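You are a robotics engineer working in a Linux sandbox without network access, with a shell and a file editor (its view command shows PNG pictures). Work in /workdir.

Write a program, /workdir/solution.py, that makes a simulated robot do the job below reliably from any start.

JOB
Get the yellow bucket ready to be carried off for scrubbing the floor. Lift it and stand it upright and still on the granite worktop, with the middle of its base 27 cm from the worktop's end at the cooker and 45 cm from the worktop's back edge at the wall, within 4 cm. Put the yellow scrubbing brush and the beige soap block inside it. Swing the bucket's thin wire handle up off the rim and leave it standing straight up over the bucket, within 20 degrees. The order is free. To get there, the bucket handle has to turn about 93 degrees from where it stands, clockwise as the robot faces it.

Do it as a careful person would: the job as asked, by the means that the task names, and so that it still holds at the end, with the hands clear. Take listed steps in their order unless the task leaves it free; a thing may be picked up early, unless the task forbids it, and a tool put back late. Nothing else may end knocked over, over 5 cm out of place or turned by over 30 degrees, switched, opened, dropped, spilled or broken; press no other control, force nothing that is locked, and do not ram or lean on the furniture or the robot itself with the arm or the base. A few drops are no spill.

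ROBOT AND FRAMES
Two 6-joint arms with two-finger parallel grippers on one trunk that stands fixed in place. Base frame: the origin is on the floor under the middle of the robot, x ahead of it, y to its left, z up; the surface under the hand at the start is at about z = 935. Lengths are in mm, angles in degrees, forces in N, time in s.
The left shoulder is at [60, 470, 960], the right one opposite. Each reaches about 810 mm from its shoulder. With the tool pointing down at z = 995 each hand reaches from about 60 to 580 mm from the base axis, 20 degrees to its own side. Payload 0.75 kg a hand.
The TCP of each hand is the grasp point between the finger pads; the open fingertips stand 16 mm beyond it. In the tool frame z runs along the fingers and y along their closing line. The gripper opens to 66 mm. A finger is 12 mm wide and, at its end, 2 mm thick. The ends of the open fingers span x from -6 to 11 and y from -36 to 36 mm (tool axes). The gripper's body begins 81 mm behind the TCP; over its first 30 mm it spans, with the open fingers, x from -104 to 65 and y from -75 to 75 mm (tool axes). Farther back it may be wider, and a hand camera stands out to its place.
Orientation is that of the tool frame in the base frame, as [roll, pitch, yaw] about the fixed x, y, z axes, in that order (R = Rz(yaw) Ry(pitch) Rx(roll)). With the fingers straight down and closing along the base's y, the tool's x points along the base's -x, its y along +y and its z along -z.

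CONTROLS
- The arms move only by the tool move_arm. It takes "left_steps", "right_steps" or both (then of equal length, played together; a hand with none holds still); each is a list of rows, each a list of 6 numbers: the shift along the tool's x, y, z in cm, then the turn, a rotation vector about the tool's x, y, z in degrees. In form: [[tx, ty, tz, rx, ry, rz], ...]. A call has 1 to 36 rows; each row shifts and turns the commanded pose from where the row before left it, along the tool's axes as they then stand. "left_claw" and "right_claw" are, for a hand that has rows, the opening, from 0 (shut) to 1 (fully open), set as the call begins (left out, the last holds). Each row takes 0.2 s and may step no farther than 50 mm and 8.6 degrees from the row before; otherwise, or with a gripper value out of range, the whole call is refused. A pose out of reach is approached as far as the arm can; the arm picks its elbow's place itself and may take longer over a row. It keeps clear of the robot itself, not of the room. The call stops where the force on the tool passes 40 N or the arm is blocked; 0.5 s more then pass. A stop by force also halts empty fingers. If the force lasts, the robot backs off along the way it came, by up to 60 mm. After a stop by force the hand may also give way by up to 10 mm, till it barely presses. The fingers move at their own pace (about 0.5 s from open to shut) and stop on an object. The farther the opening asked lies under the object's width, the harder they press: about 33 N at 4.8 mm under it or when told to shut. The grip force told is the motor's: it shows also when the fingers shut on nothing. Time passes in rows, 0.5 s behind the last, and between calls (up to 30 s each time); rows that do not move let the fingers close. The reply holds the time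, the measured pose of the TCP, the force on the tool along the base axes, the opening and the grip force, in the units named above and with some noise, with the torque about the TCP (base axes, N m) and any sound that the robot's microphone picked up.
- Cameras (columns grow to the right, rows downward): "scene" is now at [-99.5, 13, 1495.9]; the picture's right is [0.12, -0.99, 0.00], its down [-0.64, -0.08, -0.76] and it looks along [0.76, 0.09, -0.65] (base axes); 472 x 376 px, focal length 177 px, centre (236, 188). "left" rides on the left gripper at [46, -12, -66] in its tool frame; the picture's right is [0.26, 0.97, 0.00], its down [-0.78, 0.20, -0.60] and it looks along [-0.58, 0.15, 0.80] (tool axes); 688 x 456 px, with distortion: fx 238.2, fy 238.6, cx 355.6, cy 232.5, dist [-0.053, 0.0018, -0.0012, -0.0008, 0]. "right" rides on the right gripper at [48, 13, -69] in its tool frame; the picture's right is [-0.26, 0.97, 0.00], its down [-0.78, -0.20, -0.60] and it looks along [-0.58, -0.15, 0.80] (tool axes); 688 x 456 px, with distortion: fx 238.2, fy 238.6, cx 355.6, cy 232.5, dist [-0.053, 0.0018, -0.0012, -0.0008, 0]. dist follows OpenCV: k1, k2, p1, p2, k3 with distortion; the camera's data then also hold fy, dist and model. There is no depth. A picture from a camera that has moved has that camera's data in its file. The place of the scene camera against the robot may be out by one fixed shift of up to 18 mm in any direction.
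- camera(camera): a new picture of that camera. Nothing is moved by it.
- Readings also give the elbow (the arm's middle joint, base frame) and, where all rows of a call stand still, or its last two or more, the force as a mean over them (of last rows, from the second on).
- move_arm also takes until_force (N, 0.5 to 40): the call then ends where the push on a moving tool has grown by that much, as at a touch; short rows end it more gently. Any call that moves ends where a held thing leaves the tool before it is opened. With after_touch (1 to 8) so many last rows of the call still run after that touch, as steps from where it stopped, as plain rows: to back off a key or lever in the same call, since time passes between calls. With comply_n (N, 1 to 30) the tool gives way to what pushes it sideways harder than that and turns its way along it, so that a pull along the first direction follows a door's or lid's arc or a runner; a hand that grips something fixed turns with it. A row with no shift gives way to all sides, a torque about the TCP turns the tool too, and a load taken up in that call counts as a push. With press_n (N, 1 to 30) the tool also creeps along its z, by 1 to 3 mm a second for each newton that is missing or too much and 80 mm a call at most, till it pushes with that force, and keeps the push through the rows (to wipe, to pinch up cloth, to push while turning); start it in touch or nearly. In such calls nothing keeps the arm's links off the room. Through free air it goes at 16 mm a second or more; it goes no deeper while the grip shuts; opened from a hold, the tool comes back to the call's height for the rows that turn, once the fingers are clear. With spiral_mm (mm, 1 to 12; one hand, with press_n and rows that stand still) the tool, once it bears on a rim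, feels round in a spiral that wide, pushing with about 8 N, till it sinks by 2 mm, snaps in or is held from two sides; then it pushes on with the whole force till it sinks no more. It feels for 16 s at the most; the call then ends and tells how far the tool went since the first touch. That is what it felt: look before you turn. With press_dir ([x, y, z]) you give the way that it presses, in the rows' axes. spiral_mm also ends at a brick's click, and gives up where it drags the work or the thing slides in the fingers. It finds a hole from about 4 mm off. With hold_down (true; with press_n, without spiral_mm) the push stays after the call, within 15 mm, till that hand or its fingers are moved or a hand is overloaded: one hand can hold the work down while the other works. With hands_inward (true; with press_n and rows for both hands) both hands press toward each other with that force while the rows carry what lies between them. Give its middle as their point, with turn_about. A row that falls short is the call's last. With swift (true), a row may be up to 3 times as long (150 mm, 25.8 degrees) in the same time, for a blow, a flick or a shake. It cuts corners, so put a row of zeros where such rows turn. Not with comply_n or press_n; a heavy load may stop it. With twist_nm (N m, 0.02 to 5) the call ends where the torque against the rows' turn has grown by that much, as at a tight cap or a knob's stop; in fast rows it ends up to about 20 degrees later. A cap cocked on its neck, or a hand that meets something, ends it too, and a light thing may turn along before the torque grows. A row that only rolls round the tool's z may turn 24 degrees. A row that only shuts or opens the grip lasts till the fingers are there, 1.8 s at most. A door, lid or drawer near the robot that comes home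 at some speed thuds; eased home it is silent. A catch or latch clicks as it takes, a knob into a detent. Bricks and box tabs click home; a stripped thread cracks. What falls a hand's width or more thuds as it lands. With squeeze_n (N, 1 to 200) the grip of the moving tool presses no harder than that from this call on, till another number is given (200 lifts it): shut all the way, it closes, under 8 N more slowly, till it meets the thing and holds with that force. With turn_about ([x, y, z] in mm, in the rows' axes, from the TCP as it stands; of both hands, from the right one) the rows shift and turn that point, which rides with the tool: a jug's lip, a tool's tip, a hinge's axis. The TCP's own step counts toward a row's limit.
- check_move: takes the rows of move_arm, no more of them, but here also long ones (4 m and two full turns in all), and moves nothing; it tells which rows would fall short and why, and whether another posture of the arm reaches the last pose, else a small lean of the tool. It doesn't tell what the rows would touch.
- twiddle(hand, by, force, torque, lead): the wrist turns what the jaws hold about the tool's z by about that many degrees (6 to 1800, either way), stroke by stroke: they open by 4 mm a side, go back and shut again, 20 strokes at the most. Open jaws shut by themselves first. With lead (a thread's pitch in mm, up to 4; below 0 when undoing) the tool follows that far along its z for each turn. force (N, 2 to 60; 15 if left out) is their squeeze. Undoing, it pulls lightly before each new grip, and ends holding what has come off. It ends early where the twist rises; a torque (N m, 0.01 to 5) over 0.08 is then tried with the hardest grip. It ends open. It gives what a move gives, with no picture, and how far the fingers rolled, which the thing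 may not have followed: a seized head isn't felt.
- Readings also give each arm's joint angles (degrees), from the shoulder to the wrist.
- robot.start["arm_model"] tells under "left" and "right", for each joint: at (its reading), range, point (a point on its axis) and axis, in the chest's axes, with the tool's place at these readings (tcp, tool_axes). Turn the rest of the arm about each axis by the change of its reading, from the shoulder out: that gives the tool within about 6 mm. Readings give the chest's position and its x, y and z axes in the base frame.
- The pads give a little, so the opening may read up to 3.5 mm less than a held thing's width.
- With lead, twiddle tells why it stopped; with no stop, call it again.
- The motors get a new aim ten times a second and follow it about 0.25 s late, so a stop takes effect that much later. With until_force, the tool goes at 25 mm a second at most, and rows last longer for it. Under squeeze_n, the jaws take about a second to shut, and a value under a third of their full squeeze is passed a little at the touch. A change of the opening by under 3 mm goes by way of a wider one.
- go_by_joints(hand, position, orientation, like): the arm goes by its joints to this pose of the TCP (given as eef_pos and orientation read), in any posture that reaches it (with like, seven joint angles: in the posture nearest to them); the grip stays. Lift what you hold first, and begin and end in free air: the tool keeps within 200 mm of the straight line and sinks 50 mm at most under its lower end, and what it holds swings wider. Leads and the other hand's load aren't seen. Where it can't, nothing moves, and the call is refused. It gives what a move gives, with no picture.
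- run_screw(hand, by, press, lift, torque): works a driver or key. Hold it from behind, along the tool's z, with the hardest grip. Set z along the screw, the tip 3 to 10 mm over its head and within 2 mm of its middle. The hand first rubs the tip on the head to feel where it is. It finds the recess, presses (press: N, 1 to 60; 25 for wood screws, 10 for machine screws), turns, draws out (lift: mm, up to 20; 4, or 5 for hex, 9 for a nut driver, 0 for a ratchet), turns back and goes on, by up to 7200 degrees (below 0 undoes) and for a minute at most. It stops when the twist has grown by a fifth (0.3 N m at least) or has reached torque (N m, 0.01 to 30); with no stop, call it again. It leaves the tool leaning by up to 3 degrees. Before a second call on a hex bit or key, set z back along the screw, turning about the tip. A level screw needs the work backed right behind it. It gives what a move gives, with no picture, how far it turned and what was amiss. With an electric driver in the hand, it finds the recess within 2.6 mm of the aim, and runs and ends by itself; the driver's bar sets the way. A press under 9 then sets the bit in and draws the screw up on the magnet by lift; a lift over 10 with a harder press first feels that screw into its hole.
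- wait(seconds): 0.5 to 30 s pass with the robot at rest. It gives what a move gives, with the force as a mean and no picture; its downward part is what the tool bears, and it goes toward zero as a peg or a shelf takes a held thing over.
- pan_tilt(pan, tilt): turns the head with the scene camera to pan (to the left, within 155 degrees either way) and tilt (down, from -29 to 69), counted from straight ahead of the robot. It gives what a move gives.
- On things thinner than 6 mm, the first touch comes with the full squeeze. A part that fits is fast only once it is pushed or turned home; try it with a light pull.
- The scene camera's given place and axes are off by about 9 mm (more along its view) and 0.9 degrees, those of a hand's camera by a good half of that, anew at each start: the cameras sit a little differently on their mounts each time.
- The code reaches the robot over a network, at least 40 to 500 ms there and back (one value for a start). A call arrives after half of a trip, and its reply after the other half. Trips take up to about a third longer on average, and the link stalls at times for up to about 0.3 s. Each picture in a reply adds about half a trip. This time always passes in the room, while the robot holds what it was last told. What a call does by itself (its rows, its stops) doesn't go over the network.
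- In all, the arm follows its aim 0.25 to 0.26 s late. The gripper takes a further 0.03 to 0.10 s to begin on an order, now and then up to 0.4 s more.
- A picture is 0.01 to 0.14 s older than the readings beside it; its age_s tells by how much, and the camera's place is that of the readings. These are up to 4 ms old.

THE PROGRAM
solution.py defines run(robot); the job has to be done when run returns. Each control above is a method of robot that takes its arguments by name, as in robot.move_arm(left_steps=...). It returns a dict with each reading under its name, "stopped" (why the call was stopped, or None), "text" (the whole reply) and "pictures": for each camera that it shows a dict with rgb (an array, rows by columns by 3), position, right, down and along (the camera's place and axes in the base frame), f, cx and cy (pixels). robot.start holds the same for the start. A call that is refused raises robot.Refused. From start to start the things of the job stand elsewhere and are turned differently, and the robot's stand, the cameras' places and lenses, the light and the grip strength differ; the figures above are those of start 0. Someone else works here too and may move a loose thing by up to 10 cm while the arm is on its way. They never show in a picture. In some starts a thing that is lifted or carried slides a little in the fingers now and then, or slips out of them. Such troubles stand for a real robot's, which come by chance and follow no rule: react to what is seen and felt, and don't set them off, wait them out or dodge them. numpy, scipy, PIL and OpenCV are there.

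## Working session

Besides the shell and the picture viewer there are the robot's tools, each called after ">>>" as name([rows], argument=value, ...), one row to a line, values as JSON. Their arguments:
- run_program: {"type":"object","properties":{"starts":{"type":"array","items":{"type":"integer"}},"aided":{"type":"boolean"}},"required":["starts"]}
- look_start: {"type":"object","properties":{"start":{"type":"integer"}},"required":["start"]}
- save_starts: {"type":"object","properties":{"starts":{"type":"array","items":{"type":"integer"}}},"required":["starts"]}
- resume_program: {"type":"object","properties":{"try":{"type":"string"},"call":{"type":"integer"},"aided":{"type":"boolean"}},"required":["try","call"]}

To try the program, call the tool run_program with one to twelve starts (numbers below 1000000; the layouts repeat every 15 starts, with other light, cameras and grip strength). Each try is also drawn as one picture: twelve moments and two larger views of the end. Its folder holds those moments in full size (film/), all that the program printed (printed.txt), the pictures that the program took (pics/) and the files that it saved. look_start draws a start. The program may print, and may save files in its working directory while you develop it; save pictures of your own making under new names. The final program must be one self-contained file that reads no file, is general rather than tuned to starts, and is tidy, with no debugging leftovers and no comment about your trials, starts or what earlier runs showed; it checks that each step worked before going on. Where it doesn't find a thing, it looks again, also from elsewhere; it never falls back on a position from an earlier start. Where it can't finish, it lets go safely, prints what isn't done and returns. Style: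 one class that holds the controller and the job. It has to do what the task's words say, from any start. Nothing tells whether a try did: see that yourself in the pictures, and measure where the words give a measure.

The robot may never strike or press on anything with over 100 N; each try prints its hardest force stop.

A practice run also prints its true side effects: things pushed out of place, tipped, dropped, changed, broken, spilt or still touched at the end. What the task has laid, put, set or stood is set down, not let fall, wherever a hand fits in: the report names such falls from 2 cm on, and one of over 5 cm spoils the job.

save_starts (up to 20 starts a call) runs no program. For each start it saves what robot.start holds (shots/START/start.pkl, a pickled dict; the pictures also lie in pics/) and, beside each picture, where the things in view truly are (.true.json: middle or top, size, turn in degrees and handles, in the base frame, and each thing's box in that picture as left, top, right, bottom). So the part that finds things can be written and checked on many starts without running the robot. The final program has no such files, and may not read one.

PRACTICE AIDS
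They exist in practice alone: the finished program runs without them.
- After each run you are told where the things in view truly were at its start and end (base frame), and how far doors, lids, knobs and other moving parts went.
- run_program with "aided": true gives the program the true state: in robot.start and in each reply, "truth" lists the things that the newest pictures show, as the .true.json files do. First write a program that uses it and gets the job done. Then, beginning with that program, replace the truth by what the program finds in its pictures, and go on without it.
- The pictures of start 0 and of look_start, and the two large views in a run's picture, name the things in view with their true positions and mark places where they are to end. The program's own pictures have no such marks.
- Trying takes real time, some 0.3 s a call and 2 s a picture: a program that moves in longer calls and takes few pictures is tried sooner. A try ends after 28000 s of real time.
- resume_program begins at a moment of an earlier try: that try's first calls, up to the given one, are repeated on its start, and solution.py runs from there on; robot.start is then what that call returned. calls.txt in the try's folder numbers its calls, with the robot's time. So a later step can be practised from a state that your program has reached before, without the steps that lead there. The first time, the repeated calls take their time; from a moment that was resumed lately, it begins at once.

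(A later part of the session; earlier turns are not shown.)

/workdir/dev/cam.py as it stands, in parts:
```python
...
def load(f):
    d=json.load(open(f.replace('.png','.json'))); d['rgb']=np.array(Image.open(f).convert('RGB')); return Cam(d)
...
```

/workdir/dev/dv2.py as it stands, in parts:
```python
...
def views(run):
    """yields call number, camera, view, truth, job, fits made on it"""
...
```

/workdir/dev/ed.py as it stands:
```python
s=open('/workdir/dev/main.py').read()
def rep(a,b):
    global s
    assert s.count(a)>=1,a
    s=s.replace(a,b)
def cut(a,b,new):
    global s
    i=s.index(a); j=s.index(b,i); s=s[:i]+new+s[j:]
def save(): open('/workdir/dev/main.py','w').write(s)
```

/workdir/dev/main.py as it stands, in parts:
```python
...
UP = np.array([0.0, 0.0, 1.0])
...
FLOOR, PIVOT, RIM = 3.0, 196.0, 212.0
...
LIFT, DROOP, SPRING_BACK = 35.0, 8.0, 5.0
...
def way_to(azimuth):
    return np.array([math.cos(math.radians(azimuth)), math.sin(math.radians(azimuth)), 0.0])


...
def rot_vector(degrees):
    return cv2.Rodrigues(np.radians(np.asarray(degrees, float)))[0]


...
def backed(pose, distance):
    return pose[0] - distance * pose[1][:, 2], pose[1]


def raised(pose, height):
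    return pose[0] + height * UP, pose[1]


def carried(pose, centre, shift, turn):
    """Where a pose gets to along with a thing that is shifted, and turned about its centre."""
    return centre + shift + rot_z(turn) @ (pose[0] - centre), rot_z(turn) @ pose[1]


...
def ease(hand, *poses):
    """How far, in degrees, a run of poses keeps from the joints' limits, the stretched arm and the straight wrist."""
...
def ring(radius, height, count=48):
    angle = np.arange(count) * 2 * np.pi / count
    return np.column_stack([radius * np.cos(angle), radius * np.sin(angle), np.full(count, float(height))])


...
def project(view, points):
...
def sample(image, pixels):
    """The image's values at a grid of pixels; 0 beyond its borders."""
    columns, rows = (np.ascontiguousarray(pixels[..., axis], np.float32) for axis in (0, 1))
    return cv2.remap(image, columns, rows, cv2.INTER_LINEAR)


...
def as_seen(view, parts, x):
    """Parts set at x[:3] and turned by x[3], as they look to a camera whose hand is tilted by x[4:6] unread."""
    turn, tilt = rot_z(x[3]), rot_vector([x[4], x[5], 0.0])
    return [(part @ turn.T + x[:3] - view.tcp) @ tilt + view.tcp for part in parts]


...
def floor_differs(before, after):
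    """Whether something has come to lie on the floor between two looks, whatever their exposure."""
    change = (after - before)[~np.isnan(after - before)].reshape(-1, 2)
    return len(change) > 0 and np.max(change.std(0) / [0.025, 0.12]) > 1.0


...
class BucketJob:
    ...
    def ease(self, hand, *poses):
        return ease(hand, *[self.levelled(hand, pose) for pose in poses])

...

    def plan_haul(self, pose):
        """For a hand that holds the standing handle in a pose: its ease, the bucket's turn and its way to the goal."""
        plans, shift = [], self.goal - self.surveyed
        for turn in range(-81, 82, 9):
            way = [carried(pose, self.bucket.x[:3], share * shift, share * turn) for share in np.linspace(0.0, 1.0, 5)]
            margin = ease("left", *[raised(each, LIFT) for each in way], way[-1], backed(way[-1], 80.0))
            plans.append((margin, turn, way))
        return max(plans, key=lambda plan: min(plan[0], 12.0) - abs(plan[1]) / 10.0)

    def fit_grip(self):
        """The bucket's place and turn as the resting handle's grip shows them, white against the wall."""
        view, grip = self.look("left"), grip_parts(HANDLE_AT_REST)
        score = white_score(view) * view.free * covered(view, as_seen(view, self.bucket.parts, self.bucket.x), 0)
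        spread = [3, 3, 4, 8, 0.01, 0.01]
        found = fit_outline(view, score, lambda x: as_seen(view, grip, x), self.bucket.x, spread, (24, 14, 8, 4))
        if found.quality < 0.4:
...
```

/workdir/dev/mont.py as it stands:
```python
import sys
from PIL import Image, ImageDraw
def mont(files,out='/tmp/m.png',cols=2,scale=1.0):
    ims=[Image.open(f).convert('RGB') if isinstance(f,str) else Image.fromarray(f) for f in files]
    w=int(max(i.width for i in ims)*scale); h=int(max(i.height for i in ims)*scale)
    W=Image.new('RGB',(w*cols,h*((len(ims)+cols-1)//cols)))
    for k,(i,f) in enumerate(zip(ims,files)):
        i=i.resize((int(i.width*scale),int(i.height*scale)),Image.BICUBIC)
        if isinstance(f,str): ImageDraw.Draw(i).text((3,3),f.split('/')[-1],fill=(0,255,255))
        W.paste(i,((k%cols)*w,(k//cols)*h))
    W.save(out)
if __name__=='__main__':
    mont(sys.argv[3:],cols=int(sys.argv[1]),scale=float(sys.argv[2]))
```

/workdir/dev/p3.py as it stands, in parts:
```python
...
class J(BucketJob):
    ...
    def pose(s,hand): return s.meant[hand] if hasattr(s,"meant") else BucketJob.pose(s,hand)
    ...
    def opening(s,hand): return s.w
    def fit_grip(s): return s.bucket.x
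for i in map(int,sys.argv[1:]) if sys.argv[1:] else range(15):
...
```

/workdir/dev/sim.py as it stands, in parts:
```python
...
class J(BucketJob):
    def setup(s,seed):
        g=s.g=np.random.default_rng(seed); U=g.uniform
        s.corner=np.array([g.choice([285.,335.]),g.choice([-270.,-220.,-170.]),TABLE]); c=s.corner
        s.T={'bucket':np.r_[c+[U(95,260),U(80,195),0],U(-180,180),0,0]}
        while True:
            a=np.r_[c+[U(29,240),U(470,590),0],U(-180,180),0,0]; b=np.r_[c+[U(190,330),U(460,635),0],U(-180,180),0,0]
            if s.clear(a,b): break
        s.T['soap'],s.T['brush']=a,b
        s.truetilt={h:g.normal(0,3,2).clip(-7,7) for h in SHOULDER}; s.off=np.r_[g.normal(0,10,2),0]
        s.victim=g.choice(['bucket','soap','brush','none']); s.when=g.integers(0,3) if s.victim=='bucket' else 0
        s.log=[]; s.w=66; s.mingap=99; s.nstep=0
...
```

>>> run_program(starts=[3000,3001,2,3003,2017,2056,3006], aided=true)

```text
start 3000: the program ran to its end; ended at 203 s after 100 calls; force stops 0; side effects: none; picture: runs/025_start3000/film.png
truly, at the start (base frame, mm): bucket middle [470.0, -140.0, 1055.0], turned 180.0 degrees; far worktop top [510.0, 170.0, 949.0], turned -90.0 degrees; scrubbing brush middle [575.0, 287.0, 991.0], turned 91.0 degrees; soap block middle [439.0, 344.0, 968.0], turned -25.0 degrees; bucket handle middle [470.0, -34.0, 1139.0], turned to 93.0 degrees (shut 93.0, open -93.0); front left burner knob middle [318.0, -473.0, 832.0], turned to 0.0 degrees (shut 0.0, open 180.0); back left burner knob middle [318.0, -545.0, 832.0], turned to 0.0 degrees (shut 0.0, open 180.0); oven dial middle [318.0, -340.0, 832.0], turned to 0.0 degrees (shut 0.0, open 240.0); middle burner knob middle [318.0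, -618.0, 832.0], turned to 0.0 degrees (shut 0.0, open 180.0); cooker glass lid middle [542.0, -675.0, 940.0], turned to -0.0 degrees (shut 0.0, open 90.0); oven light button middle [323.0, -750.0, 850.0], slid to -0.0 (shut 0.0, open 3.0)
truly, at the end (base frame, mm): bucket middle [505.0, 49.0, 1055.0], turned -150.0 degrees; far worktop top [510.0, 170.0, 949.0], turned -90.0 degrees; scrubbing brush middle [508.0, 50.0, 1032.0], turned 141.0 degrees; bucket handle middle [504.0, 50.0, 1251.0], turned to 0.7 degrees (shut 93.0, open -93.0); front left burner knob middle [318.0, -473.0, 832.0], turned to 0.0 degrees (shut 0.0, open 180.0); back left burner knob middle [318.0, -545.0, 832.0], turned to 0.0 degrees (shut 0.0, open 180.0); oven dial middle [318.0, -340.0, 832.0], turned to 0.0 degrees (shut 0.0, open 240.0); middle burner knob middle [318.0, -618.0, 832.0], turned to 0.0 degrees (shut 0.0, open 180.0); cooker glass lid middle [542.0, -675.0, 940.0], turned to -0.0 degrees (shut 0.0, open 90.0); oven light button middle [323.0, -750.0, 850.0], slid to -0.0 (shut 0.0, open 3.0)
truly, parts that move: bucket handle turns from 93 (shut) to -93 (open) degrees: 93 at the start, -2.1 to 93 on the way, 0.7 at the end; front left burner knob turns from 0 (shut) to 180 (open) degrees: 0 at the start, 0 to 0 on the way, 0 at the end; back left burner knob turns from 0 (shut) to 180 (open) degrees: 0 at the start, 0 to 0 on the way, 0 at the end; oven dial turns from 0 (shut) to 240 (open) degrees: 0 at the start, 0 to 0 on the way, 0 at the end; middle burner knob turns from 0 (shut) to 180 (open) degrees: 0 at the start, 0 to 0 on the way, 0 at the end; cooker glass lid turns from 0 (shut) to 90 (open) degrees: -0 at the start, -0 to -0 on the way, -0 at the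 end; oven light button slides from 0 (shut) to 3 (open) mm: -0 at the start, -0 to -0 on the way, -0 at the end; top green drawer slides from 0 (shut) to 390 (open) mm: 0 at the start, 0 to 0 on the way, 0 at the end
floor 198 [34. 91.]
floor 220 [ 63. 509.]
The bucket stands ready.
 B[505,49,1055]y-150t0 S[448,129,971]y-39t0 R[508,50,1032]y141t0 H1

start 3001: the program ran to its end; ended at 204 s after 106 calls; force stops 0; side effects: none; picture: runs/025_start3001/film.png
truly, at the start (base frame, mm): bucket middle [543.0, -84.0, 1055.0], turned -90.0 degrees; far worktop top [460.0, 170.0, 949.0], turned -90.0 degrees; scrubbing brush middle [543.0, 310.0, 991.0], turned -1.0 degrees; soap block middle [385.0, 255.0, 968.0], turned -176.0 degrees; bucket handle middle [437.0, -85.0, 1139.0], turned to 93.0 degrees (shut 93.0, open -93.0); front left burner knob middle [268.0, -473.0, 832.0], turned to 0.0 degrees (shut 0.0, open 180.0); back left burner knob middle [268.0, -545.0, 832.0], turned to 0.0 degrees (shut 0.0, open 180.0); oven dial middle [268.0, -340.0, 832.0], turned to 0.0 degrees (shut 0.0, open 240.0); cooker glass lid middle [492.0, -675.0, 940.0], turned to -0.0 degrees (shut 0.0, open 90.0); middle burner knob middle [268.0, -618.0, 832.0], turned to 0.0 degrees (shut 0.0, open 180.0); coffee cup middle [692.0, 636.0, 1196.0], turned 71.0 degrees
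truly, at the end (base frame, mm): bucket middle [453.0, 55.0, 1055.0], turned -119.0 degrees; far worktop top [460.0, 170.0, 949.0], turned -90.0 degrees; scrubbing brush middle [461.0, 61.0, 1032.0], turned -53.0 degrees; soap block middle [455.0, 58.0, 971.0], turned 127.0 degrees; bucket handle middle [452.0, 56.0, 1251.0], turned to 1.0 degrees (shut 93.0, open -93.0); front left burner knob middle [268.0, -473.0, 832.0], turned to 0.0 degrees (shut 0.0, open 180.0); back left burner knob middle [268.0, -545.0, 832.0], turned to 0.0 degrees (shut 0.0, open 180.0); oven dial middle [268.0, -340.0, 832.0], turned to 0.0 degrees (shut 0.0, open 240.0); cooker glass lid middle [492.0, -675.0, 940.0], turned to -0.0 degrees (shut 0.0, open 90.0); middle burner knob middle [268.0, -618.0, 832.0], turned to 0.0 degrees (shut 0.0, open 180.0); coffee cup middle [692.0, 636.0, 1196.0], turned 71.0 degrees
truly, parts that move: bucket handle turns from 93 (shut) to -93 (open) degrees: 93 at the start, 1 to 93 on the way, 1 at the end; front left burner knob turns from 0 (shut) to 180 (open) degrees: 0 at the start, 0 to 0 on the way, 0 at the end; back left burner knob turns from 0 (shut) to 180 (open) degrees: 0 at the start, 0 to 0 on the way, 0 at the end; oven dial turns from 0 (shut) to 240 (open) degrees: 0 at the start, 0 to 0 on the way, 0 at the end; cooker glass lid turns from 0 (shut) to 90 (open) degrees: -0 at the start, -0 to -0 on the way, -0 at the end; middle burner knob turns from 0 (shut) to 180 (open) degrees: 0 at the start, 0 to 0 on the way, 0 at the end; top green drawer slides from 0 (shut) to 390 (open) mm: 0 at the start, 0 to 0 on the way, 0 at the end
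floor 293 [ 40. 148.]
Trying again: the brush has been moved
floor 289 [ 56. 528.]
The bucket stands ready.
 B[453,55,1055]y-119t0 S[455,58,971]y127t0 R[461,61,1032]y-53t0 H1

start 2: the program ran to its end; ended at 207 s after 112 calls; force stops 0; side effects: none; picture: runs/025_start2/film.png
truly, at the start (base frame, mm): bucket middle [523.0, -45.0, 1055.0], turned -74.0 degrees; far worktop top [510.0, 170.0, 949.0], turned -90.0 degrees; scrubbing brush middle [579.0, 289.0, 991.0], turned -34.0 degrees; soap block middle [386.0, 355.0, 968.0], turned 180.0 degrees; bucket handle middle [421.0, -74.0, 1139.0], turned to 93.0 degrees (shut 93.0, open -93.0); front left burner knob middle [318.0, -473.0, 832.0], turned to 0.0 degrees (shut 0.0, open 180.0); back left burner knob middle [318.0, -545.0, 832.0], turned to 0.0 degrees (shut 0.0, open 180.0); oven dial middle [318.0, -340.0, 832.0], turned to 0.0 degrees (shut 0.0, open 240.0); middle burner knob middle [318.0, -618.0, 832.0], turned to 0.0 degrees (shut 0.0, open 180.0); cooker glass lid middle [542.0, -675.0, 940.0], turned to -0.0 degrees (shut 0.0, open 90.0); oven light button middle [323.0, -750.0, 850.0], slid to -0.0 (shut 0.0, open 3.0)
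truly, at the end (base frame, mm): bucket middle [506.0, 47.0, 1055.0], turned -116.0 degrees; far worktop top [510.0, 170.0, 949.0], turned -90.0 degrees; scrubbing brush middle [502.0, 49.0, 1032.0], turned -41.0 degrees; bucket handle middle [505.0, 48.0, 1251.0], turned to 0.8 degrees (shut 93.0, open -93.0); front left burner knob middle [318.0, -473.0, 832.0], turned to 0.0 degrees (shut 0.0, open 180.0); back left burner knob middle [318.0, -545.0, 832.0], turned to 0.0 degrees (shut 0.0, open 180.0); oven dial middle [318.0, -340.0, 832.0], turned to 0.0 degrees (shut 0.0, open 240.0); middle burner knob middle [318.0, -618.0, 832.0], turned to 0.0 degrees (shut 0.0, open 180.0); cooker glass lid middle [542.0, -675.0, 940.0], turned to -0.0 degrees (shut 0.0, open 90.0); oven light button middle [323.0, -750.0, 850.0], slid to -0.0 (shut 0.0, open 3.0)
truly, parts that move: bucket handle turns from 93 (shut) to -93 (open) degrees: 93 at the start, -5.3 to 93 on the way, 0.8 at the end; front left burner knob turns from 0 (shut) to 180 (open) degrees: 0 at the start, 0 to 0 on the way, 0 at the end; back left burner knob turns from 0 (shut) to 180 (open) degrees: 0 at the start, 0 to 0 on the way, 0 at the end; oven dial turns from 0 (shut) to 240 (open) degrees: 0 at the start, 0 to 0 on the way, 0 at the end; middle burner knob turns from 0 (shut) to 180 (open) degrees: 0 at the start, 0 to 0 on the way, 0 at the end; cooker glass lid turns from 0 (shut) to 90 (open) degrees: -0 at the start, -0 to -0 on the way, -0 at the end; oven light button slides from 0 (shut) to 3 (open) mm: -0 at the start, -0 to -0 on the way, -0 at the end; top green drawer slides from 0 (shut) to 390 (open) mm: 0 at the start, 0 to 0 on the way, 0 at the end
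floor 220 [ 38. 110.]
floor 236 [ 64. 521.]
The bucket stands ready.
 B[506,47,1055]y-116t0 S[404,134,971]y134t0 R[502,49,1032]y-41t0 H1

start 3003: the program ran to its end; ended at 284 s after 135 calls; force stops 0; side effects: none; picture: runs/025_start3003/film.png
truly, at the start (base frame, mm): bucket middle [479.0, -122.0, 1055.0], turned 91.0 degrees; far worktop top [510.0, 170.0, 949.0], turned -90.0 degrees; scrubbing brush middle [527.0, 330.0, 991.0], turned -162.0 degrees; soap block middle [373.0, 265.0, 968.0], turned -164.0 degrees; front left burner knob middle [318.0, -473.0, 832.0], turned to 0.0 degrees (shut 0.0, open 180.0); back left burner knob middle [318.0, -545.0, 832.0], turned to 0.0 degrees (shut 0.0, open 180.0); oven dial middle [318.0, -340.0, 832.0], turned to 0.0 degrees (shut 0.0, open 240.0); middle burner knob middle [318.0, -618.0, 832.0], turned to 0.0 degrees (shut 0.0, open 180.0); cooker glass lid middle [542.0, -675.0, 940.0], turned to -0.0 degrees (shut 0.0, open 90.0); oven light button middle [323.0, -750.0, 850.0], slid to -0.0 (shut 0.0, open 3.0)
truly, at the end (base frame, mm): bucket middle [498.0, 52.0, 1055.0], turned -170.0 degrees; far worktop top [510.0, 170.0, 949.0], turned -90.0 degrees; scrubbing brush middle [495.0, 56.0, 1032.0], turned 135.0 degrees; bucket handle middle [498.0, 55.0, 1251.0], turned to 1.5 degrees (shut 93.0, open -93.0); front left burner knob middle [318.0, -473.0, 832.0], turned to 0.0 degrees (shut 0.0, open 180.0); back left burner knob middle [318.0, -545.0, 832.0], turned to 0.0 degrees (shut 0.0, open 180.0); oven dial middle [318.0, -340.0, 832.0], turned to 0.0 degrees (shut 0.0, open 240.0); middle burner knob middle [318.0, -618.0, 832.0], turned to 0.0 degrees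 (shut 0.0, open 180.0); cooker glass lid middle [542.0, -675.0, 940.0], turned to -0.0 degrees (shut 0.0, open 90.0); oven light button middle [323.0, -750.0, 850.0], slid to -0.0 (shut 0.0, open 3.0)
truly, parts that move: front left burner knob turns from 0 (shut) to 180 (open) degrees: 0 at the start, 0 to 0 on the way, 0 at the end; back left burner knob turns from 0 (shut) to 180 (open) degrees: 0 at the start, 0 to 0 on the way, 0 at the end; oven dial turns from 0 (shut) to 240 (open) degrees: 0 at the start, 0 to 0 on the way, 0 at the end; middle burner knob turns from 0 (shut) to 180 (open) degrees: 0 at the start, 0 to 0 on the way, 0 at the end; cooker glass lid turns from 0 (shut) to 90 (open) degrees: -0 at the start, -0 to -0 on the way, -0 at the end; oven light button slides from 0 (shut) to 3 (open) mm: -0 at the start, -0 to -0 on the way, -0 at the end; bucket handle turns from 93 (shut) to -93 (open) degrees: 93 at the start, 1.5 to 93 on the way, 1.5 at the end; top green drawer slides from 0 (shut) to 390 (open) mm: 0 at the start, 0 to 0 on the way, 0 at the end
Trying again: no hand can carry the bucket by its rim
floor 374 [ 35. 120.]
floor 300 [ 52. 488.]
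The bucket stands ready.
 B[498,52,1055]y-170t0 S[497,52,971]y135t0 R[495,56,1032]y135t0 H2

start 2017: the program ran to its end; ended at 239 s after 119 calls; force stops 0; side effects: none; picture: runs/025_start2017/film.png
truly, at the start (base frame, mm): bucket middle [381.0, -35.0, 1055.0], turned 76.0 degrees; far worktop top [460.0, 220.0, 949.0], turned -90.0 degrees; scrubbing brush middle [505.0, 462.0, 991.0], turned 56.0 degrees; soap block middle [314.0, 333.0, 968.0], turned -60.0 degrees; back left burner knob middle [268.0, -495.0, 832.0], turned to 0.0 degrees (shut 0.0, open 180.0); cooker glass lid middle [492.0, -625.0, 940.0], turned to -0.0 degrees (shut 0.0, open 90.0); front left burner knob middle [268.0, -423.0, 832.0], turned to 0.0 degrees (shut 0.0, open 180.0); middle burner knob middle [268.0, -568.0, 832.0], turned to 0.0 degrees (shut 0.0, open 180.0); oven dial middle [268.0, -290.0, 832.0], turned to 0.0 degrees (shut 0.0, open 240.0); coffee cup middle [692.0, 686.0, 1196.0], turned 71.0 degrees
truly, at the end (base frame, mm): bucket middle [446.0, 109.0, 1055.0], turned -175.0 degrees; far worktop top [460.0, 220.0, 949.0], turned -90.0 degrees; scrubbing brush middle [451.0, 108.0, 1032.0], turned -43.0 degrees; soap block middle [445.0, 110.0, 971.0], turned 137.0 degrees; bucket handle middle [446.0, 109.0, 1251.0], turned to -0.3 degrees (shut 93.0, open -93.0); back left burner knob middle [268.0, -495.0, 832.0], turned to 0.0 degrees (shut 0.0, open 180.0); cooker glass lid middle [492.0, -625.0, 940.0], turned to -0.0 degrees (shut 0.0, open 90.0); front left burner knob middle [268.0, -423.0, 832.0], turned to 0.0 degrees (shut 0.0, open 180.0); middle burner knob middle [268.0, -568.0, 832.0], turned to 0.0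 degrees (shut 0.0, open 180.0); oven dial middle [268.0, -290.0, 832.0], turned to 0.0 degrees (shut 0.0, open 240.0); coffee cup middle [692.0, 686.0, 1196.0], turned 71.0 degrees
truly, parts that move: back left burner knob turns from 0 (shut) to 180 (open) degrees: 0 at the start, 0 to 0 on the way, 0 at the end; cooker glass lid turns from 0 (shut) to 90 (open) degrees: -0 at the start, -0 to -0 on the way, -0 at the end; front left burner knob turns from 0 (shut) to 180 (open) degrees: 0 at the start, 0 to 0 on the way, 0 at the end; middle burner knob turns from 0 (shut) to 180 (open) degrees: 0 at the start, 0 to 0 on the way, 0 at the end; oven dial turns from 0 (shut) to 240 (open) degrees: 0 at the start, 0 to 0 on the way, 0 at the end; bucket handle turns from 93 (shut) to -93 (open) degrees: 93 at the start, -0.3 to 93 on the way, -0.3 at the end; top green drawer slides from 0 (shut) to 390 (open) mm: 0 at the start, 0 to 0 on the way, 0 at the end
floor 233 [ 37. 128.]
floor 246 [ 54. 502.]
The bucket stands ready.
 B[446,109,1055]y-175t0 S[445,110,971]y137t0 R[451,108,1032]y-43t0 H-0

start 2056: the program ran to its end; ended at 260 s after 118 calls; force stops 0; side effects: none; picture: runs/025_start2056/film.png
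truly, at the start (base frame, mm): bucket middle [543.0, -84.0, 1055.0], turned -90.0 degrees; far worktop top [460.0, 170.0, 949.0], turned -90.0 degrees; scrubbing brush middle [543.0, 310.0, 991.0], turned -1.0 degrees; soap block middle [385.0, 255.0, 968.0], turned -176.0 degrees; bucket handle middle [437.0, -85.0, 1139.0], turned to 93.0 degrees (shut 93.0, open -93.0); front left burner knob middle [268.0, -473.0, 832.0], turned to 0.0 degrees (shut 0.0, open 180.0); back left burner knob middle [268.0, -545.0, 832.0], turned to 0.0 degrees (shut 0.0, open 180.0); oven dial middle [268.0, -340.0, 832.0], turned to 0.0 degrees (shut 0.0, open 240.0); cooker glass lid middle [492.0, -675.0, 940.0], turned to -0.0 degrees (shut 0.0, open 90.0); middle burner knob middle [268.0, -618.0, 832.0], turned to 0.0 degrees (shut 0.0, open 180.0); coffee cup middle [692.0, 636.0, 1196.0], turned 71.0 degrees
truly, at the end (base frame, mm): bucket middle [455.0, 48.0, 1055.0], turned -110.0 degrees; far worktop top [460.0, 170.0, 949.0], turned -90.0 degrees; scrubbing brush middle [459.0, 55.0, 1032.0], turned -54.0 degrees; soap block middle [452.0, 55.0, 971.0], turned 127.0 degrees; bucket handle middle [453.0, 49.0, 1251.0], turned to 1.5 degrees (shut 93.0, open -93.0); front left burner knob middle [268.0, -473.0, 832.0], turned to 0.0 degrees (shut 0.0, open 180.0); back left burner knob middle [268.0, -545.0, 832.0], turned to 0.0 degrees (shut 0.0, open 180.0); oven dial middle [268.0, -340.0, 832.0], turned to 0.0 degrees (shut 0.0, open 240.0); cooker glass lid middle [492.0, -675.0, 940.0], turned to -0.0 degrees (shut 0.0, open 90.0); middle burner knob middle [268.0, -618.0, 832.0], turned to 0.0 degrees (shut 0.0, open 180.0); coffee cup middle [692.0,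 636.0, 1196.0], turned 71.0 degrees
truly, parts that move: bucket handle turns from 93 (shut) to -93 (open) degrees: 93 at the start, -0.5 to 93 on the way, 1.5 at the end; front left burner knob turns from 0 (shut) to 180 (open) degrees: 0 at the start, 0 to 0 on the way, 0 at the end; back left burner knob turns from 0 (shut) to 180 (open) degrees: 0 at the start, 0 to 0 on the way, 0 at the end; oven dial turns from 0 (shut) to 240 (open) degrees: 0 at the start, 0 to 0 on the way, 0 at the end; cooker glass lid turns from 0 (shut) to 90 (open) degrees: -0 at the start, -0 to -0 on the way, -0 at the end; middle burner knob turns from 0 (shut) to 180 (open) degrees: 0 at the start, 0 to 0 on the way, 0 at the end; top green drawer slides from 0 (shut) to 390 (open) mm: 0 at the start, 0 to 0 on the way, 0 at the end
Trying again: the bucket has been moved
floor 263 [ 37. 115.]
floor 257 [ 65. 546.]
The bucket stands ready.
 B[455,48,1055]y-110t0 S[452,55,971]y127t0 R[459,55,1032]y-54t0 H2

start 3006: the program ran to its end; ended at 232 s after 111 calls; force stops 0; side effects: none; picture: runs/025_start3006/film.png
truly, at the start (base frame, mm): bucket middle [502.0, -136.0, 1055.0], turned 80.0 degrees; far worktop top [460.0, 120.0, 949.0], turned -90.0 degrees; scrubbing brush middle [571.0, 310.0, 991.0], turned -116.0 degrees; soap block middle [419.0, 319.0, 968.0], turned -143.0 degrees; bucket handle middle [607.0, -154.0, 1139.0], turned to 93.0 degrees (shut 93.0, open -93.0); front left burner knob middle [268.0, -523.0, 832.0], turned to 0.0 degrees (shut 0.0, open 180.0); oven dial middle [268.0, -390.0, 832.0], turned to 0.0 degrees (shut 0.0, open 240.0); back left burner knob middle [268.0, -595.0, 832.0], turned to 0.0 degrees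 (shut 0.0, open 180.0); middle burner knob middle [268.0, -668.0, 832.0], turned to 0.0 degrees (shut 0.0, open 180.0); cooker glass lid middle [492.0, -725.0, 940.0], turned to -0.0 degrees (shut 0.0, open 90.0); coffee cup middle [692.0, 586.0, 1196.0], turned 71.0 degrees; coffee cup middle [691.0, 619.0, 1051.0], turned 7.0 degrees; microwave time dial middle [621.0, 763.0, 1119.0], turned to -0.0 degrees (shut 0.0, open 330.0); microwave stop button middle [602.0, 776.0, 1054.0], slid to -0.0 (shut 0.0, open 3.0)
truly, at the end (base frame, mm): bucket middle [450.0, 5.0, 1055.0], turned 176.0 degrees; far worktop top [460.0, 120.0, 949.0], turned -90.0 degrees; scrubbing brush middle [447.0, 7.0, 1032.0], turned 143.0 degrees; soap block middle [446.0, 10.0, 971.0], turned 142.0 degrees; bucket handle middle [450.0, 3.0, 1251.0], turned to -1.6 degrees (shut 93.0, open -93.0); front left burner knob middle [268.0, -523.0, 832.0], turned to 0.0 degrees (shut 0.0, open 180.0); oven dial middle [268.0, -390.0, 832.0], turned to 0.0 degrees (shut 0.0, open 240.0); back left burner knob middle [268.0, -595.0, 832.0], turned to 0.0 degrees (shut 0.0, open 180.0); middle burner knob middle [268.0, -668.0, 832.0], turned to 0.0 degrees (shut 0.0, open 180.0); cooker glass lid middle [492.0, -725.0, 940.0], turned to -0.0 degrees (shut 0.0, open 90.0); coffee cup middle [692.0, 586.0, 1196.0], turned 71.0 degrees; coffee cup middle [691.0, 619.0, 1051.0], turned 7.0 degrees; microwave time dial middle [621.0, 763.0, 1119.0], turned to -0.0 degrees (shut 0.0, open 330.0)
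truly, parts that move: bucket handle turns from 93 (shut) to -93 (open) degrees: 93 at the start, -1.6 to 93 on the way, -1.6 at the end; front left burner knob turns from 0 (shut) to 180 (open) degrees: 0 at the start, 0 to 0 on the way, 0 at the end; oven dial turns from 0 (shut) to 240 (open) degrees: 0 at the start, 0 to 0 on the way, 0 at the end; back left burner knob turns from 0 (shut) to 180 (open) degrees: 0 at the start, 0 to 0 on the way, 0 at the end; middle burner knob turns from 0 (shut) to 180 (open) degrees: 0 at the start, 0 to 0 on the way, 0 at the end; cooker glass lid turns from 0 (shut) to 90 (open) degrees: -0 at the start, -0 to -0 on the way, -0 at the end; microwave time dial turns from 0 (shut) to 330 (open) degrees: -0 at the start, -0 to -0 on the way, -0 at the end; microwave stop button slides from 0 (shut) to 3 (open) mm: -0 at the start, -0 to -0 on the way, -0 at the end
Trying again: the bucket has been moved
floor 293 [ 31. 104.]
floor 292 [ 60. 537.]
The bucket stands ready.
 B[450,5,1055]y176t0 S[446,10,971]y142t0 R[447,7,1032]y143t0 H-2
```

```bash
cd /workdir/dev && export OMP_NUM_THREADS=1; cat > fl2.py <<'E'
exec(open('dv2.py').read())
import os
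D={}
for d in sorted(glob.glob('/workdir/runs/019*')+glob.glob('/workdir/runs/02[05]*')):
    run=os.path.basename(d); tr=open(d+'/trace.txt').read().splitlines(); calls={}
    for k,l in enumerate(tr):
        if ' stow [' in l: calls[next(int(m.split()[0][1:]) for m in tr[k:] if 'fit bucket hand' in m)]=l.split("'")[1]
    row=[]
    for n,cam,v,T,j,F in views(run+'/../'+run):
        if n in calls and 'bucket' in F: del v.warmth; row.append((calls[n],v,F['bucket']))
    D[run]=row
pickle.dump(D,open('/tmp/D.pkl','wb'))
E
python fl2.py; cat > fl3.py <<'E'
exec(open('dv2.py').read())
D=pickle.load(open('/tmp/D.pkl','rb'))
def fc(view,x):
    spots = np.array([ring(radius, 35.0) for radius in range(20, 70, 5)])
    points, mouth = as_seen(view, [spots, RIM * UP], np.r_[x[:3], 0.0, x[4:]])
    at_rim = points + (view.eye - points) * (mouth[2] - points[..., 2:]) / (view.eye[2] - points[..., 2:])
    pixels = project(view, points)
    seen = (np.linalg.norm(at_rim - mouth, axis=2) < 95.0) & (sample(view.free, pixels) > 0.9)
    colours = sample(cv2.GaussianBlur(np.dstack([np.log(view.red), np.log(view.light), view.blue]), (0, 0), 1.5), pixels)
    return np.where(seen[..., None], colours, np.nan)
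for run,row in D.items():
    out=run[4:]
    for (na,va,xa),(nb,vb,xb) in zip(row,row[1:]):
        c=fc(vb,xb)-fc(va,xa); c=c[~np.isnan(c)].reshape(-1,3)
        out+=f" | {'POS' if na!=nb else 'neg'} {len(c)} {(c.std(0)*1000).round()} {(np.diff(np.percentile(c,[15,85],axis=0),axis=0)[0]*1000).round()}"
    print(out.replace('.',''))
E
python fl3.py
```

```text
start11 | POS 341 [28 95 75] [ 59 173 159]
start12 | POS 253 [ 32 107  57] [ 62 206  63]
start13 | neg 382 [ 7 26 11] [14 39 20] | POS 367 [27 91 59] [ 57 179 127]
start14 | POS 319 [25 80 57] [ 54 171 113]
start5 | POS 232 [ 39 139 117] [ 62 172 129]
start9 | POS 279 [ 33 118  95] [ 60 175 141]
start1005 | POS 98 [ 43 137 110] [ 91 244 118]
start1021 | POS 247 [ 47 162 139] [ 73 210 151]
start1037 | POS 278 [ 35 113  95] [ 61 153 155]
start1053 | neg 226 [ 6 22 16] [ 8 18 33] | POS 260 [ 42 152 124] [ 65 216 164]
start1069 | POS 289 [30 96 51] [ 59 164  74]
start1087 | POS 281 [ 37 108  74] [ 71 173 109]
start1103 | POS 271 [36 99 74] [ 70 160  99]
start1122 | POS 300 [ 34 123  86] [ 54 204 105]
start2 | POS 219 [ 37 106  91] [ 69 151 130]
start2017 | POS 261 [ 36 127 106] [ 61 190 134]
start2056 | POS 290 [ 35 127  72] [ 71 191  93]
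start3000 | POS 197 [33 88 87] [ 64 144 136]
start3001 | POS 344 [ 38 139  95] [ 64 198 127] | neg 317 [ 7 32 15] [11 36 20]
start3003 | POS 293 [ 38 131 114] [ 67 243 185]
start3006 | POS 292 [ 34 103  78] [ 63 165 131]
```

```bash
cd /workdir/dev && export OMP_NUM_THREADS=1; sed -i 's/\[0.025, 0.12\]/[0.015, 0.06]/' main.py; python - <<'E'
import ast,re
s=open('main.py').read(); t=ast.parse(s)
names=[n.name for n in ast.walk(t) if isinstance(n,ast.FunctionDef)]+[x.id for n in t.body if isinstance(n,ast.Assign) for tg in n.targets for x in ast.walk(tg) if isinstance(x,ast.Name)]
print([n for n in names if len(re.findall(r'\b'+n+r'\b',s))<2])
E
awk 'length>120{print NR": "$0}' main.py; sed -n 1,40p main.py; sed -n '/    # The job/,$p' main.py; grep -n "RuntimeError" main.py | wc -l
```

```text
['__init__']
"""Puts the soap and the brush in the bucket, raises its handle and stands it at its place on the worktop.

The empty bucket is first carried by its rim to where the left hand can reach its floor, with the handle
turned towards that hand. It is loaded there, the handle is swung up, and it is carried to its place by it.
A step that does not work out raises RuntimeError; the job then looks again and goes on from what it sees.

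Lengths are in mm and angles in degrees. A pose is a position and a matrix of tool axes. A thing's x holds the
middle of its base, its turn, and the unread tilt of the hand whose camera saw it.
"""
import contextlib
import itertools
import math
from types import SimpleNamespace

import cv2
import numpy as np
from scipy.spatial.transform import Rotation

UP = np.array([0.0, 0.0, 1.0])
SHOULDER = {"left": np.array([60.0, 470.0, 960.0]), "right": np.array([60.0, -470.0, 960.0])}
UPPER_ARM, FOREARM, HAND, ELBOW_KINK = 305.9, 300.0, 199.7, 11.31
LEAST_ANGLES = np.array([-170.0, -60.0, 28.0, -100.0, 12.0, -165.0])
MOST_ANGLES = np.array([170.0, 170.0, 165.0, 100.0, 119.0, 165.0])
FINGERTIP, FULLY_OPEN = 16.0, 66.0

TABLE, WORKTOP_DEPTH, WORKTOP_THICKNESS = 949.0, 615.0, 30.0
FROM_END, FROM_BACK, PLACE_TOLERANCE = 270.0, 450.0, 40.0

FLOOR, PIVOT, RIM = 3.0, 196.0, 212.0
HANDLE_RADIUS, GRIP_RADIUS = 117.0, 7.0
HANDLE_AT_REST, HANDLE_HOOKED, HANDLE_PINCHED = 93.0, 58.0, 45.0
AROUND = np.arange(0.0, 360.0, 3.0)
LIFT, DROOP, SPRING_BACK = 35.0, 8.0, 5.0
GENTLY, FIRMLY = 4.0, 200.0
HEAD_TURNS = [(0.0, 40.0), (18.0, 45.0), (-15.0, 35.0), (5.0, 30.0)]
MOST_STEPS = 24


# Geometry

    # The job

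    def undone(self, share):
        """What is not done, judged with a share of the tolerance."""
        left = [f"the {thing.name} is not in the bucket" for thing in self.outside]
        if not self.handle_up:
            left.append("the handle does not stand upright")
        if self.goal is None or apart(self.surveyed, self.goal) > share * PLACE_TOLERANCE:
            left.append("the bucket is not at its place")
        return left

    def take_step(self):
        unready = len(self.outside) == 2 and not self.is_staged(self.bucket.x, self.bucket.x[3], self.loading_spot())
        if unready or self.badly_placed:
            self.badly_placed = False
            self.carry_by_rim()
        elif self.outside:
            self.stow(self.outside[0])
        else:
            self.finish()

    def take_stock(self):
        """Empties the hand, takes the arms out of the head's view and surveys the worktop."""
        if self.held:
            self.clear_hand()
        self.go_home()
        self.survey()

    def work(self):
        self.look("scene")
        self.look("left")
        for steps_left in range(MOST_STEPS, -1, -1):
            try:
                self.take_stock()
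                if not self.undone(0.6) or not steps_left:
                    break
                self.take_step()
                self.setbacks = 0
            except (RuntimeError, ValueError, cv2.error, self.robot.Refused) as trouble:
                print("Trying again:", trouble)
                self.setbacks += 1
        print("Not done: " + "; ".join(self.undone(1.0)) if self.undone(1.0) else "The bucket stands ready.")


def run(robot):
    BucketJob(robot).work()
29
```

```bash
cd /workdir/dev && export OMP_NUM_THREADS=1; python - <<'E'
import pickle,numpy as np
print({(tuple(np.round(d['chest position']).tolist()),tuple(np.round(d['left_eef_pos'],-1).tolist())) for d in (pickle.load(open(f'../shots/{i}/start.pkl','rb')) for i in range(15))})
E
sed 's/g.choice(\[285.,335.\]),g.choice(\[-270.,-220.,-170.\])/g.choice([235.,285.,335.,385.]),g.choice([-320.,-270.,-220.,-170.,-120.])/' sim.py > simx.py; time python simx.py 1000 1160 | cut -c1-260
```

```text
{((0.0, -0.0, 960.0), (300.0, 470.0, 1160.0))}
ok 137 of 160 steps [(3, 1), (4, 31), (5, 58), (6, 38), (7, 6), (8, 3), (24, 23)]
1004 False 24 R MOVED soap <the soap has been moved> L soap brush <the hand cannot get under the handle> L <the hand cannot get under the handle> L <the hand cannot get under the handle> L <the hand cannot get under the handle> L <the hand cannot get under the
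      [ 335. -320.] bucket[435. 145. 117.] soap[ 410.  236. -167.] brush[635. 259. -21.] [-5.6  2.7]
1009 False 24 R L soap brush <the hand cannot get under the handle> MOVED bucket <the bucket has been moved> <the hand cannot get under the handle> L <the hand cannot get under the handle> L <the hand cannot get under the handle> L <the hand cannot get under t
      [ 335. -320.] bucket[ 435.  145. -199.] soap[538. 223.  22.] brush[ 595.  145. -125.] [2.8 2. ]
1010 False 24 R soap brush <the hand cannot get under the handle> L <the hand cannot get under the handle> MOVED bucket <the bucket has been moved> <the hand cannot get under the handle> L <the hand cannot get under the handle> L <the hand cannot get under the
      [ 335. -320.] bucket[435. 145. 163.] soap[543. 240. -33.] brush[604. 155.  53.] [-0.8 -4.8]
1022 False 24 R L MOVED soap <the soap has been moved> soap brush <the hand cannot get under the handle> L <the hand cannot get under the handle> L <the hand cannot get under the handle> L <the hand cannot get under the handle> L <the hand cannot get under the
      [ 385. -320.] bucket[485. 145. 113.] soap[441. 211. 104.] brush[628. 164.  90.] [-0.5 -4.3]
1026 False 24 R soap brush <the hand cannot get under the handle> MOVED bucket <the bucket has been moved> <the hand cannot get under the handle> L <the hand cannot get under the handle> L <the hand cannot get under the handle> L <the hand cannot get under the
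      [ 335. -320.] bucket[ 435.  145. -207.] soap[484. 209. -24.] brush[549. 261. -31.] [ 0.2 -2.2]
1027 False 24 R soap MOVED brush <the brush has been moved> brush <the hand cannot get under the handle> L <the hand cannot get under the handle> L <the hand cannot get under the handle> L <the hand cannot get under the handle> L <the hand cannot get under the
      [ 335. -320.] bucket[ 435.  145. -206.] soap[555. 269. -51.] brush[576. 203. 125.] [0.5 2.5]
1031 False 24 <no hand can carry the bucket by its rim>x24 
      [ 385. -170.] bucket[637. -14.  64.] soap[ 456.  385. -160.] brush[ 616.  439. -177.] [-5.5 -1.8]
1043 False 24 R soap brush <the hand cannot get under the handle> L <the hand cannot get under the handle> L <the hand cannot get under the handle> L <the hand cannot get under the handle> L <the hand cannot get under the handle> L <the hand cannot get under t
      [ 335. -320.] bucket[435. 145. 132.] soap[394. 221. -71.] brush[642. 206.  85.] [2.7 2.3]
1049 False 24 R soap MOVED brush <the brush has been moved> brush <the hand cannot get under the handle> L <the hand cannot get under the handle> L <the hand cannot get under the handle> L <the hand cannot get under the handle> L <the hand cannot get under the
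      [ 385. -270.] bucket[485. 195. 123.] soap[504. 263. -15.] brush[757. 364. -61.] [ 0.5 -3.7]
1057 False 24 MOVED bucket <the bucket has been moved> R L soap brush <the hand cannot get under the handle> L <the hand cannot get under the handle> L <the hand cannot get under the handle> L <the hand cannot get under the handle> L <the hand cannot get under
      [ 385. -270.] bucket[ 485.  195. -188.] soap[493. 288. 145.] brush[ 651.  192. -119.] [-1.4 -0.2]
1058 False 24 R soap brush <the hand cannot get under the handle> MOVED bucket <the bucket has been moved> <the hand cannot get under the handle> L <the hand cannot get under the handle> L <the hand cannot get under the handle> L <the hand cannot get under the
      [ 385. -320.] bucket[485. 145. 114.] soap[516. 257. -55.] brush[630. 140. 100.] [-1.4  1.8]
1091 False 24 R soap MOVED brush <the brush has been moved> brush <the hand cannot get under the handle> L <the hand cannot get under the handle> L <the hand cannot get under the handle> L <the hand cannot get under the handle> L <the hand cannot get under the
      [ 335. -320.] bucket[ 435.  145. -193.] soap[ 367.  264. -121.] brush[480. 322. 173.] [-4.5 -4.4]
1092 False 24 R soap brush <the hand cannot get under the handle> L <the hand cannot get under the handle> L <the hand cannot get under the handle> L <the hand cannot get under the handle> L <the hand cannot get under the handle> L <the hand cannot get under t
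      [ 385. -320.] bucket[485. 145. 156.] soap[529. 162. 173.] brush[693. 207. 114.] [-0.9  2.3]
1104 False 24 R BUMP <the hand cannot get at the soap> L soap brush <the hand cannot get under the handle> L <the hand cannot get under the handle> L <the hand cannot get under the handle> L <the hand cannot get under the handle> L <the hand cannot get under t
      [ 385. -320.] bucket[485. 145. 117.] soap[ 517.  155. -142.] brush[708. 170. 162.] [-1.1 -0.6]
1118 False 24 R <the left hand cannot reach there> L soap brush <the hand cannot get under the handle> L <the hand cannot get under the handle> L <the hand cannot get under the handle> L <the hand cannot get under the handle> L <the hand cannot get under the h
      [ 385. -270.] bucket[ 485.  195. -196.] soap[440. 272.  61.] brush[584. 316. -61.] [-4.4 -4. ]
1122 False 24 MOVED bucket <the bucket has been moved> <no hand can carry the bucket by its rim>x23 
      [ 385. -120.] bucket[ 624.   30. -151.] soap[487. 370. -91.] brush[605. 493. 130.] [-7.  -5.7]
1124 False 24 R soap MOVED brush <the brush has been moved> brush <the hand cannot get under the handle> L <the hand cannot get under the handle> L <the hand cannot get under the handle> L <the hand cannot get under the handle> L <the hand cannot get under the
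      [ 385. -320.] bucket[485. 145. 121.] soap[452. 205.  42.] brush[696. 272. 180.] [4.8 5.2]
1132 False 24 R soap MOVED brush <the brush has been moved> <the hand cannot get at the brush> L <the hand cannot get at the brush> L <the hand cannot get at the brush> L <the hand cannot get at the brush> L <the hand cannot get at the brush> L <the hand canno
      [ 385. -320.] bucket[485. 145. 170.] soap[424. 191.  68.] brush[690. 107. -30.] [ 2.5 -1.5]
1133 False 24 <no hand can carry the bucket by its rim>x24 
      [ 385. -220.] bucket[645. -46.  34.] soap[445. 300. 153.] brush[593. 398. 166.] [-2.9  3.2]
1137 False 24 R soap brush <the hand cannot get under the handle> L <the hand cannot get under the handle> L <the hand cannot get under the handle> L <the hand cannot get under the handle> L <the hand cannot get under the handle> L <the hand cannot get under t
      [ 385. -320.] bucket[485. 145. 115.] soap[455. 229. -45.] brush[708. 174. 102.] [-3.6  0.1]
1140 False 24 R L MOVED soap <the soap has been moved> L soap brush <the hand cannot get under the handle> L <the hand cannot get under the handle> L <the hand cannot get under the handle> L <the hand cannot get under the handle> L <the hand cannot get under t
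      [ 385. -320.] bucket[485. 145. 113.] soap[447. 229.  -2.] brush[705. 221. -31.] [-2.1 -3.3]
1141 False 24 R soap brush <the hand cannot get under the handle> L <the hand cannot get under the handle> L <the hand cannot get under the handle> L <the hand cannot get under the handle> L <the hand cannot get under the handle> L <the hand cannot get under t
      [ 335. -320.] bucket[435. 145. 112.] soap[ 387.  183. -108.] brush[634. 228.   5.] [ 1.4 -3.1]
1158 False 24 R <the hand cannot get at the soap> R soap brush <the hand cannot get under the handle> L <the hand cannot get under the handle> L <the hand cannot get under the handle> L <the hand cannot get under the handle> L <the hand cannot get under the ha
      [ 335. -320.] bucket[ 435.  145. -205.] soap[552. 150.  -4.] brush[626. 239. -14.] [ 0.4 -0. ]
real	5m58.994s
user	11m44.109s
sys	0m0.140s
```

```bash
cd /workdir/dev && export OMP_NUM_THREADS=1; python - <<'E'
exec(open('ed.py').read())
cut('    def plan_haul(','    def fit_grip','''    def plan_haul(self, pose):
        """For a hand that holds the standing handle in a pose: its ease, the bucket's turn and its way to the goal.

        To reach a far goal the hand tips up about the handle's grip, which lowers the wrist."""
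        plans, shift, grip_axis = [], self.goal - self.surveyed, way_to(self.bucket.x[3] + 90.0)
        for turn, tip in itertools.product(range(-81, 82, 9), (0.0, 8.0, 16.0)):
            way = []
            for share in np.linspace(0.0, 1.0, 5):
                tipped = pose[0], rot_vector(share * tip * grip_axis) @ pose[1]
                way.append(carried(tipped, self.bucket.x[:3], share * shift, share * turn))
            margin = ease("left", *[raised(each, LIFT) for each in way], way[-1], backed(way[-1], 80.0))
            plans.append((min(margin, 12.0) - abs(turn) / 10.0 - 0.75 * tip, margin, turn, way))
        return max(plans, key=lambda plan: plan[0])[1:]

''')
save()
E
time python simx.py s 1004 1009 1010 1022 1026 1027 1043 1049 1057 1058 1091 1092 1118 1141 1158 | cut -c1-150; python p3.py | sed 's/.*finish//'
```

```text
ok 12 of 15 steps [(4, 3), (5, 4), (6, 5), (24, 3)]
1004 True 6 R MOVED soap <the soap has been moved> L soap brush haul 
      [ 335. -320.] bucket[500. -50. 142.] soap[ 410.  236. -167.] brush[635. 259. -21.] [-5.6  2.7]
1009 True 6 R L soap brush MOVED bucket <the bucket has been moved> haul 
      [ 335. -320.] bucket[ 500.  -50. -217.] soap[538. 223.  22.] brush[ 595.  145. -125.] [2.8 2. ]
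1010 True 4 R soap brush haul 
      [ 335. -320.] bucket[500. -50. 119.] soap[543. 240. -33.] brush[604. 155.  53.] [-0.8 -4.8]
1022 False 24 R L MOVED soap <the soap has been moved> soap brush <the hand cannot get under the handle> L <the hand cannot get under the handle> L <t
      [ 385. -320.] bucket[485. 145. 113.] soap[441. 211. 104.] brush[628. 164.  90.] [-0.5 -4.3]
1026 True 5 R soap brush MOVED bucket <the bucket has been moved> haul 
      [ 335. -320.] bucket[ 500.  -50. -225.] soap[484. 209. -24.] brush[549. 261. -31.] [ 0.2 -2.2]
1027 True 5 R soap MOVED brush <the brush has been moved> brush haul 
      [ 335. -320.] bucket[ 500.  -50. -242.] soap[555. 269. -51.] brush[576. 203. 125.] [0.5 2.5]
1043 True 4 R soap brush haul 
      [ 335. -320.] bucket[500. -50. 132.] soap[394. 221. -71.] brush[642. 206.  85.] [2.7 2.3]
1049 True 5 R soap MOVED brush <the brush has been moved> brush haul 
      [ 385. -270.] bucket[550.  -0. 149.] soap[504. 263. -15.] brush[757. 364. -61.] [ 0.5 -3.7]
1057 True 6 MOVED bucket <the bucket has been moved> R L soap brush haul 
      [ 385. -270.] bucket[ 550.   -0. -215.] soap[493. 288. 145.] brush[ 651.  192. -119.] [-1.4 -0.2]
1058 False 24 R soap brush <the hand cannot get under the handle> MOVED bucket <the bucket has been moved> <the hand cannot get under the handle> L <t
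      [ 385. -320.] bucket[485. 145. 114.] soap[516. 257. -55.] brush[630. 140. 100.] [-1.4  1.8]
1091 True 5 R soap MOVED brush <the brush has been moved> brush haul 
      [ 335. -320.] bucket[ 500.  -50. -209.] soap[ 367.  264. -121.] brush[480. 322. 173.] [-4.5 -4.4]
1092 False 24 R soap brush <the hand cannot get under the handle> L <the hand cannot get under the handle> L <the hand cannot get under the handle> L 
      [ 385. -320.] bucket[485. 145. 156.] soap[529. 162. 173.] brush[693. 207. 114.] [-0.9  2.3]
1118 True 6 R <the left hand cannot reach there> L soap brush haul 
      [ 385. -270.] bucket[ 550.   -0. -232.] soap[440. 272.  61.] brush[584. 316. -61.] [-4.4 -4. ]
1141 True 4 R soap brush haul 
      [ 335. -320.] bucket[500. -50. 120.] soap[ 387.  183. -108.] brush[634. 228.   5.] [ 1.4 -3.1]
1158 True 6 R <the hand cannot get at the soap> R soap brush haul 
      [ 335. -320.] bucket[ 500.  -50. -223.] soap[552. 150.  -4.] brush[626. 239. -14.] [ 0.4 -0. ]
 (0, -1) [11 47/65] 18,0 [15 -36/-36] 0.1s
 (0, 1) [32 40/65] 22,0 [25 -36/-36] 0.1s
 (0, 1) [31 60/65] 16,0 [25 -36/-36] 0.1s
 (0, -1) [11 51/65] 15,0 [15 -36/-36] 0.1s
 (0, -1) [10 54/65] 20,0 [15 -36/-36] 0.1s
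 (0, 1) [29 40/65] 23,0 [23 -36/-36] 0.1s
 (-10, -1) [14 52/63] 12,18 [15 -36/-36] 0.1s
 (0, -1) [12 49/65] 23,0 [21 -36/-36] 0.1s
 (0, -1) [10 50/65] 26,0 [14 -36/-36] 0.1s
 (0, 1) [29 39/65] 23,0 [24 -36/-36] 0.1s
 (0, -1) [14 52/65] 20,0 [19 -36/-36] 0.1s
 (0, 1) [32 41/65] 22,0 [27 -36/-36] 0.1s
 (0, 1) [33 65/65] 23,0 [25 -36/-36] 0.1s
 (10, -1) [13 49/63] 16,0 [19 -36/-36] 0.1s
 (0, -1) [10 49/65] 30,0 [20 -36/-36] 0.1s
real	0m44.222s
user	1m23.819s
sys	0m0.114s
```

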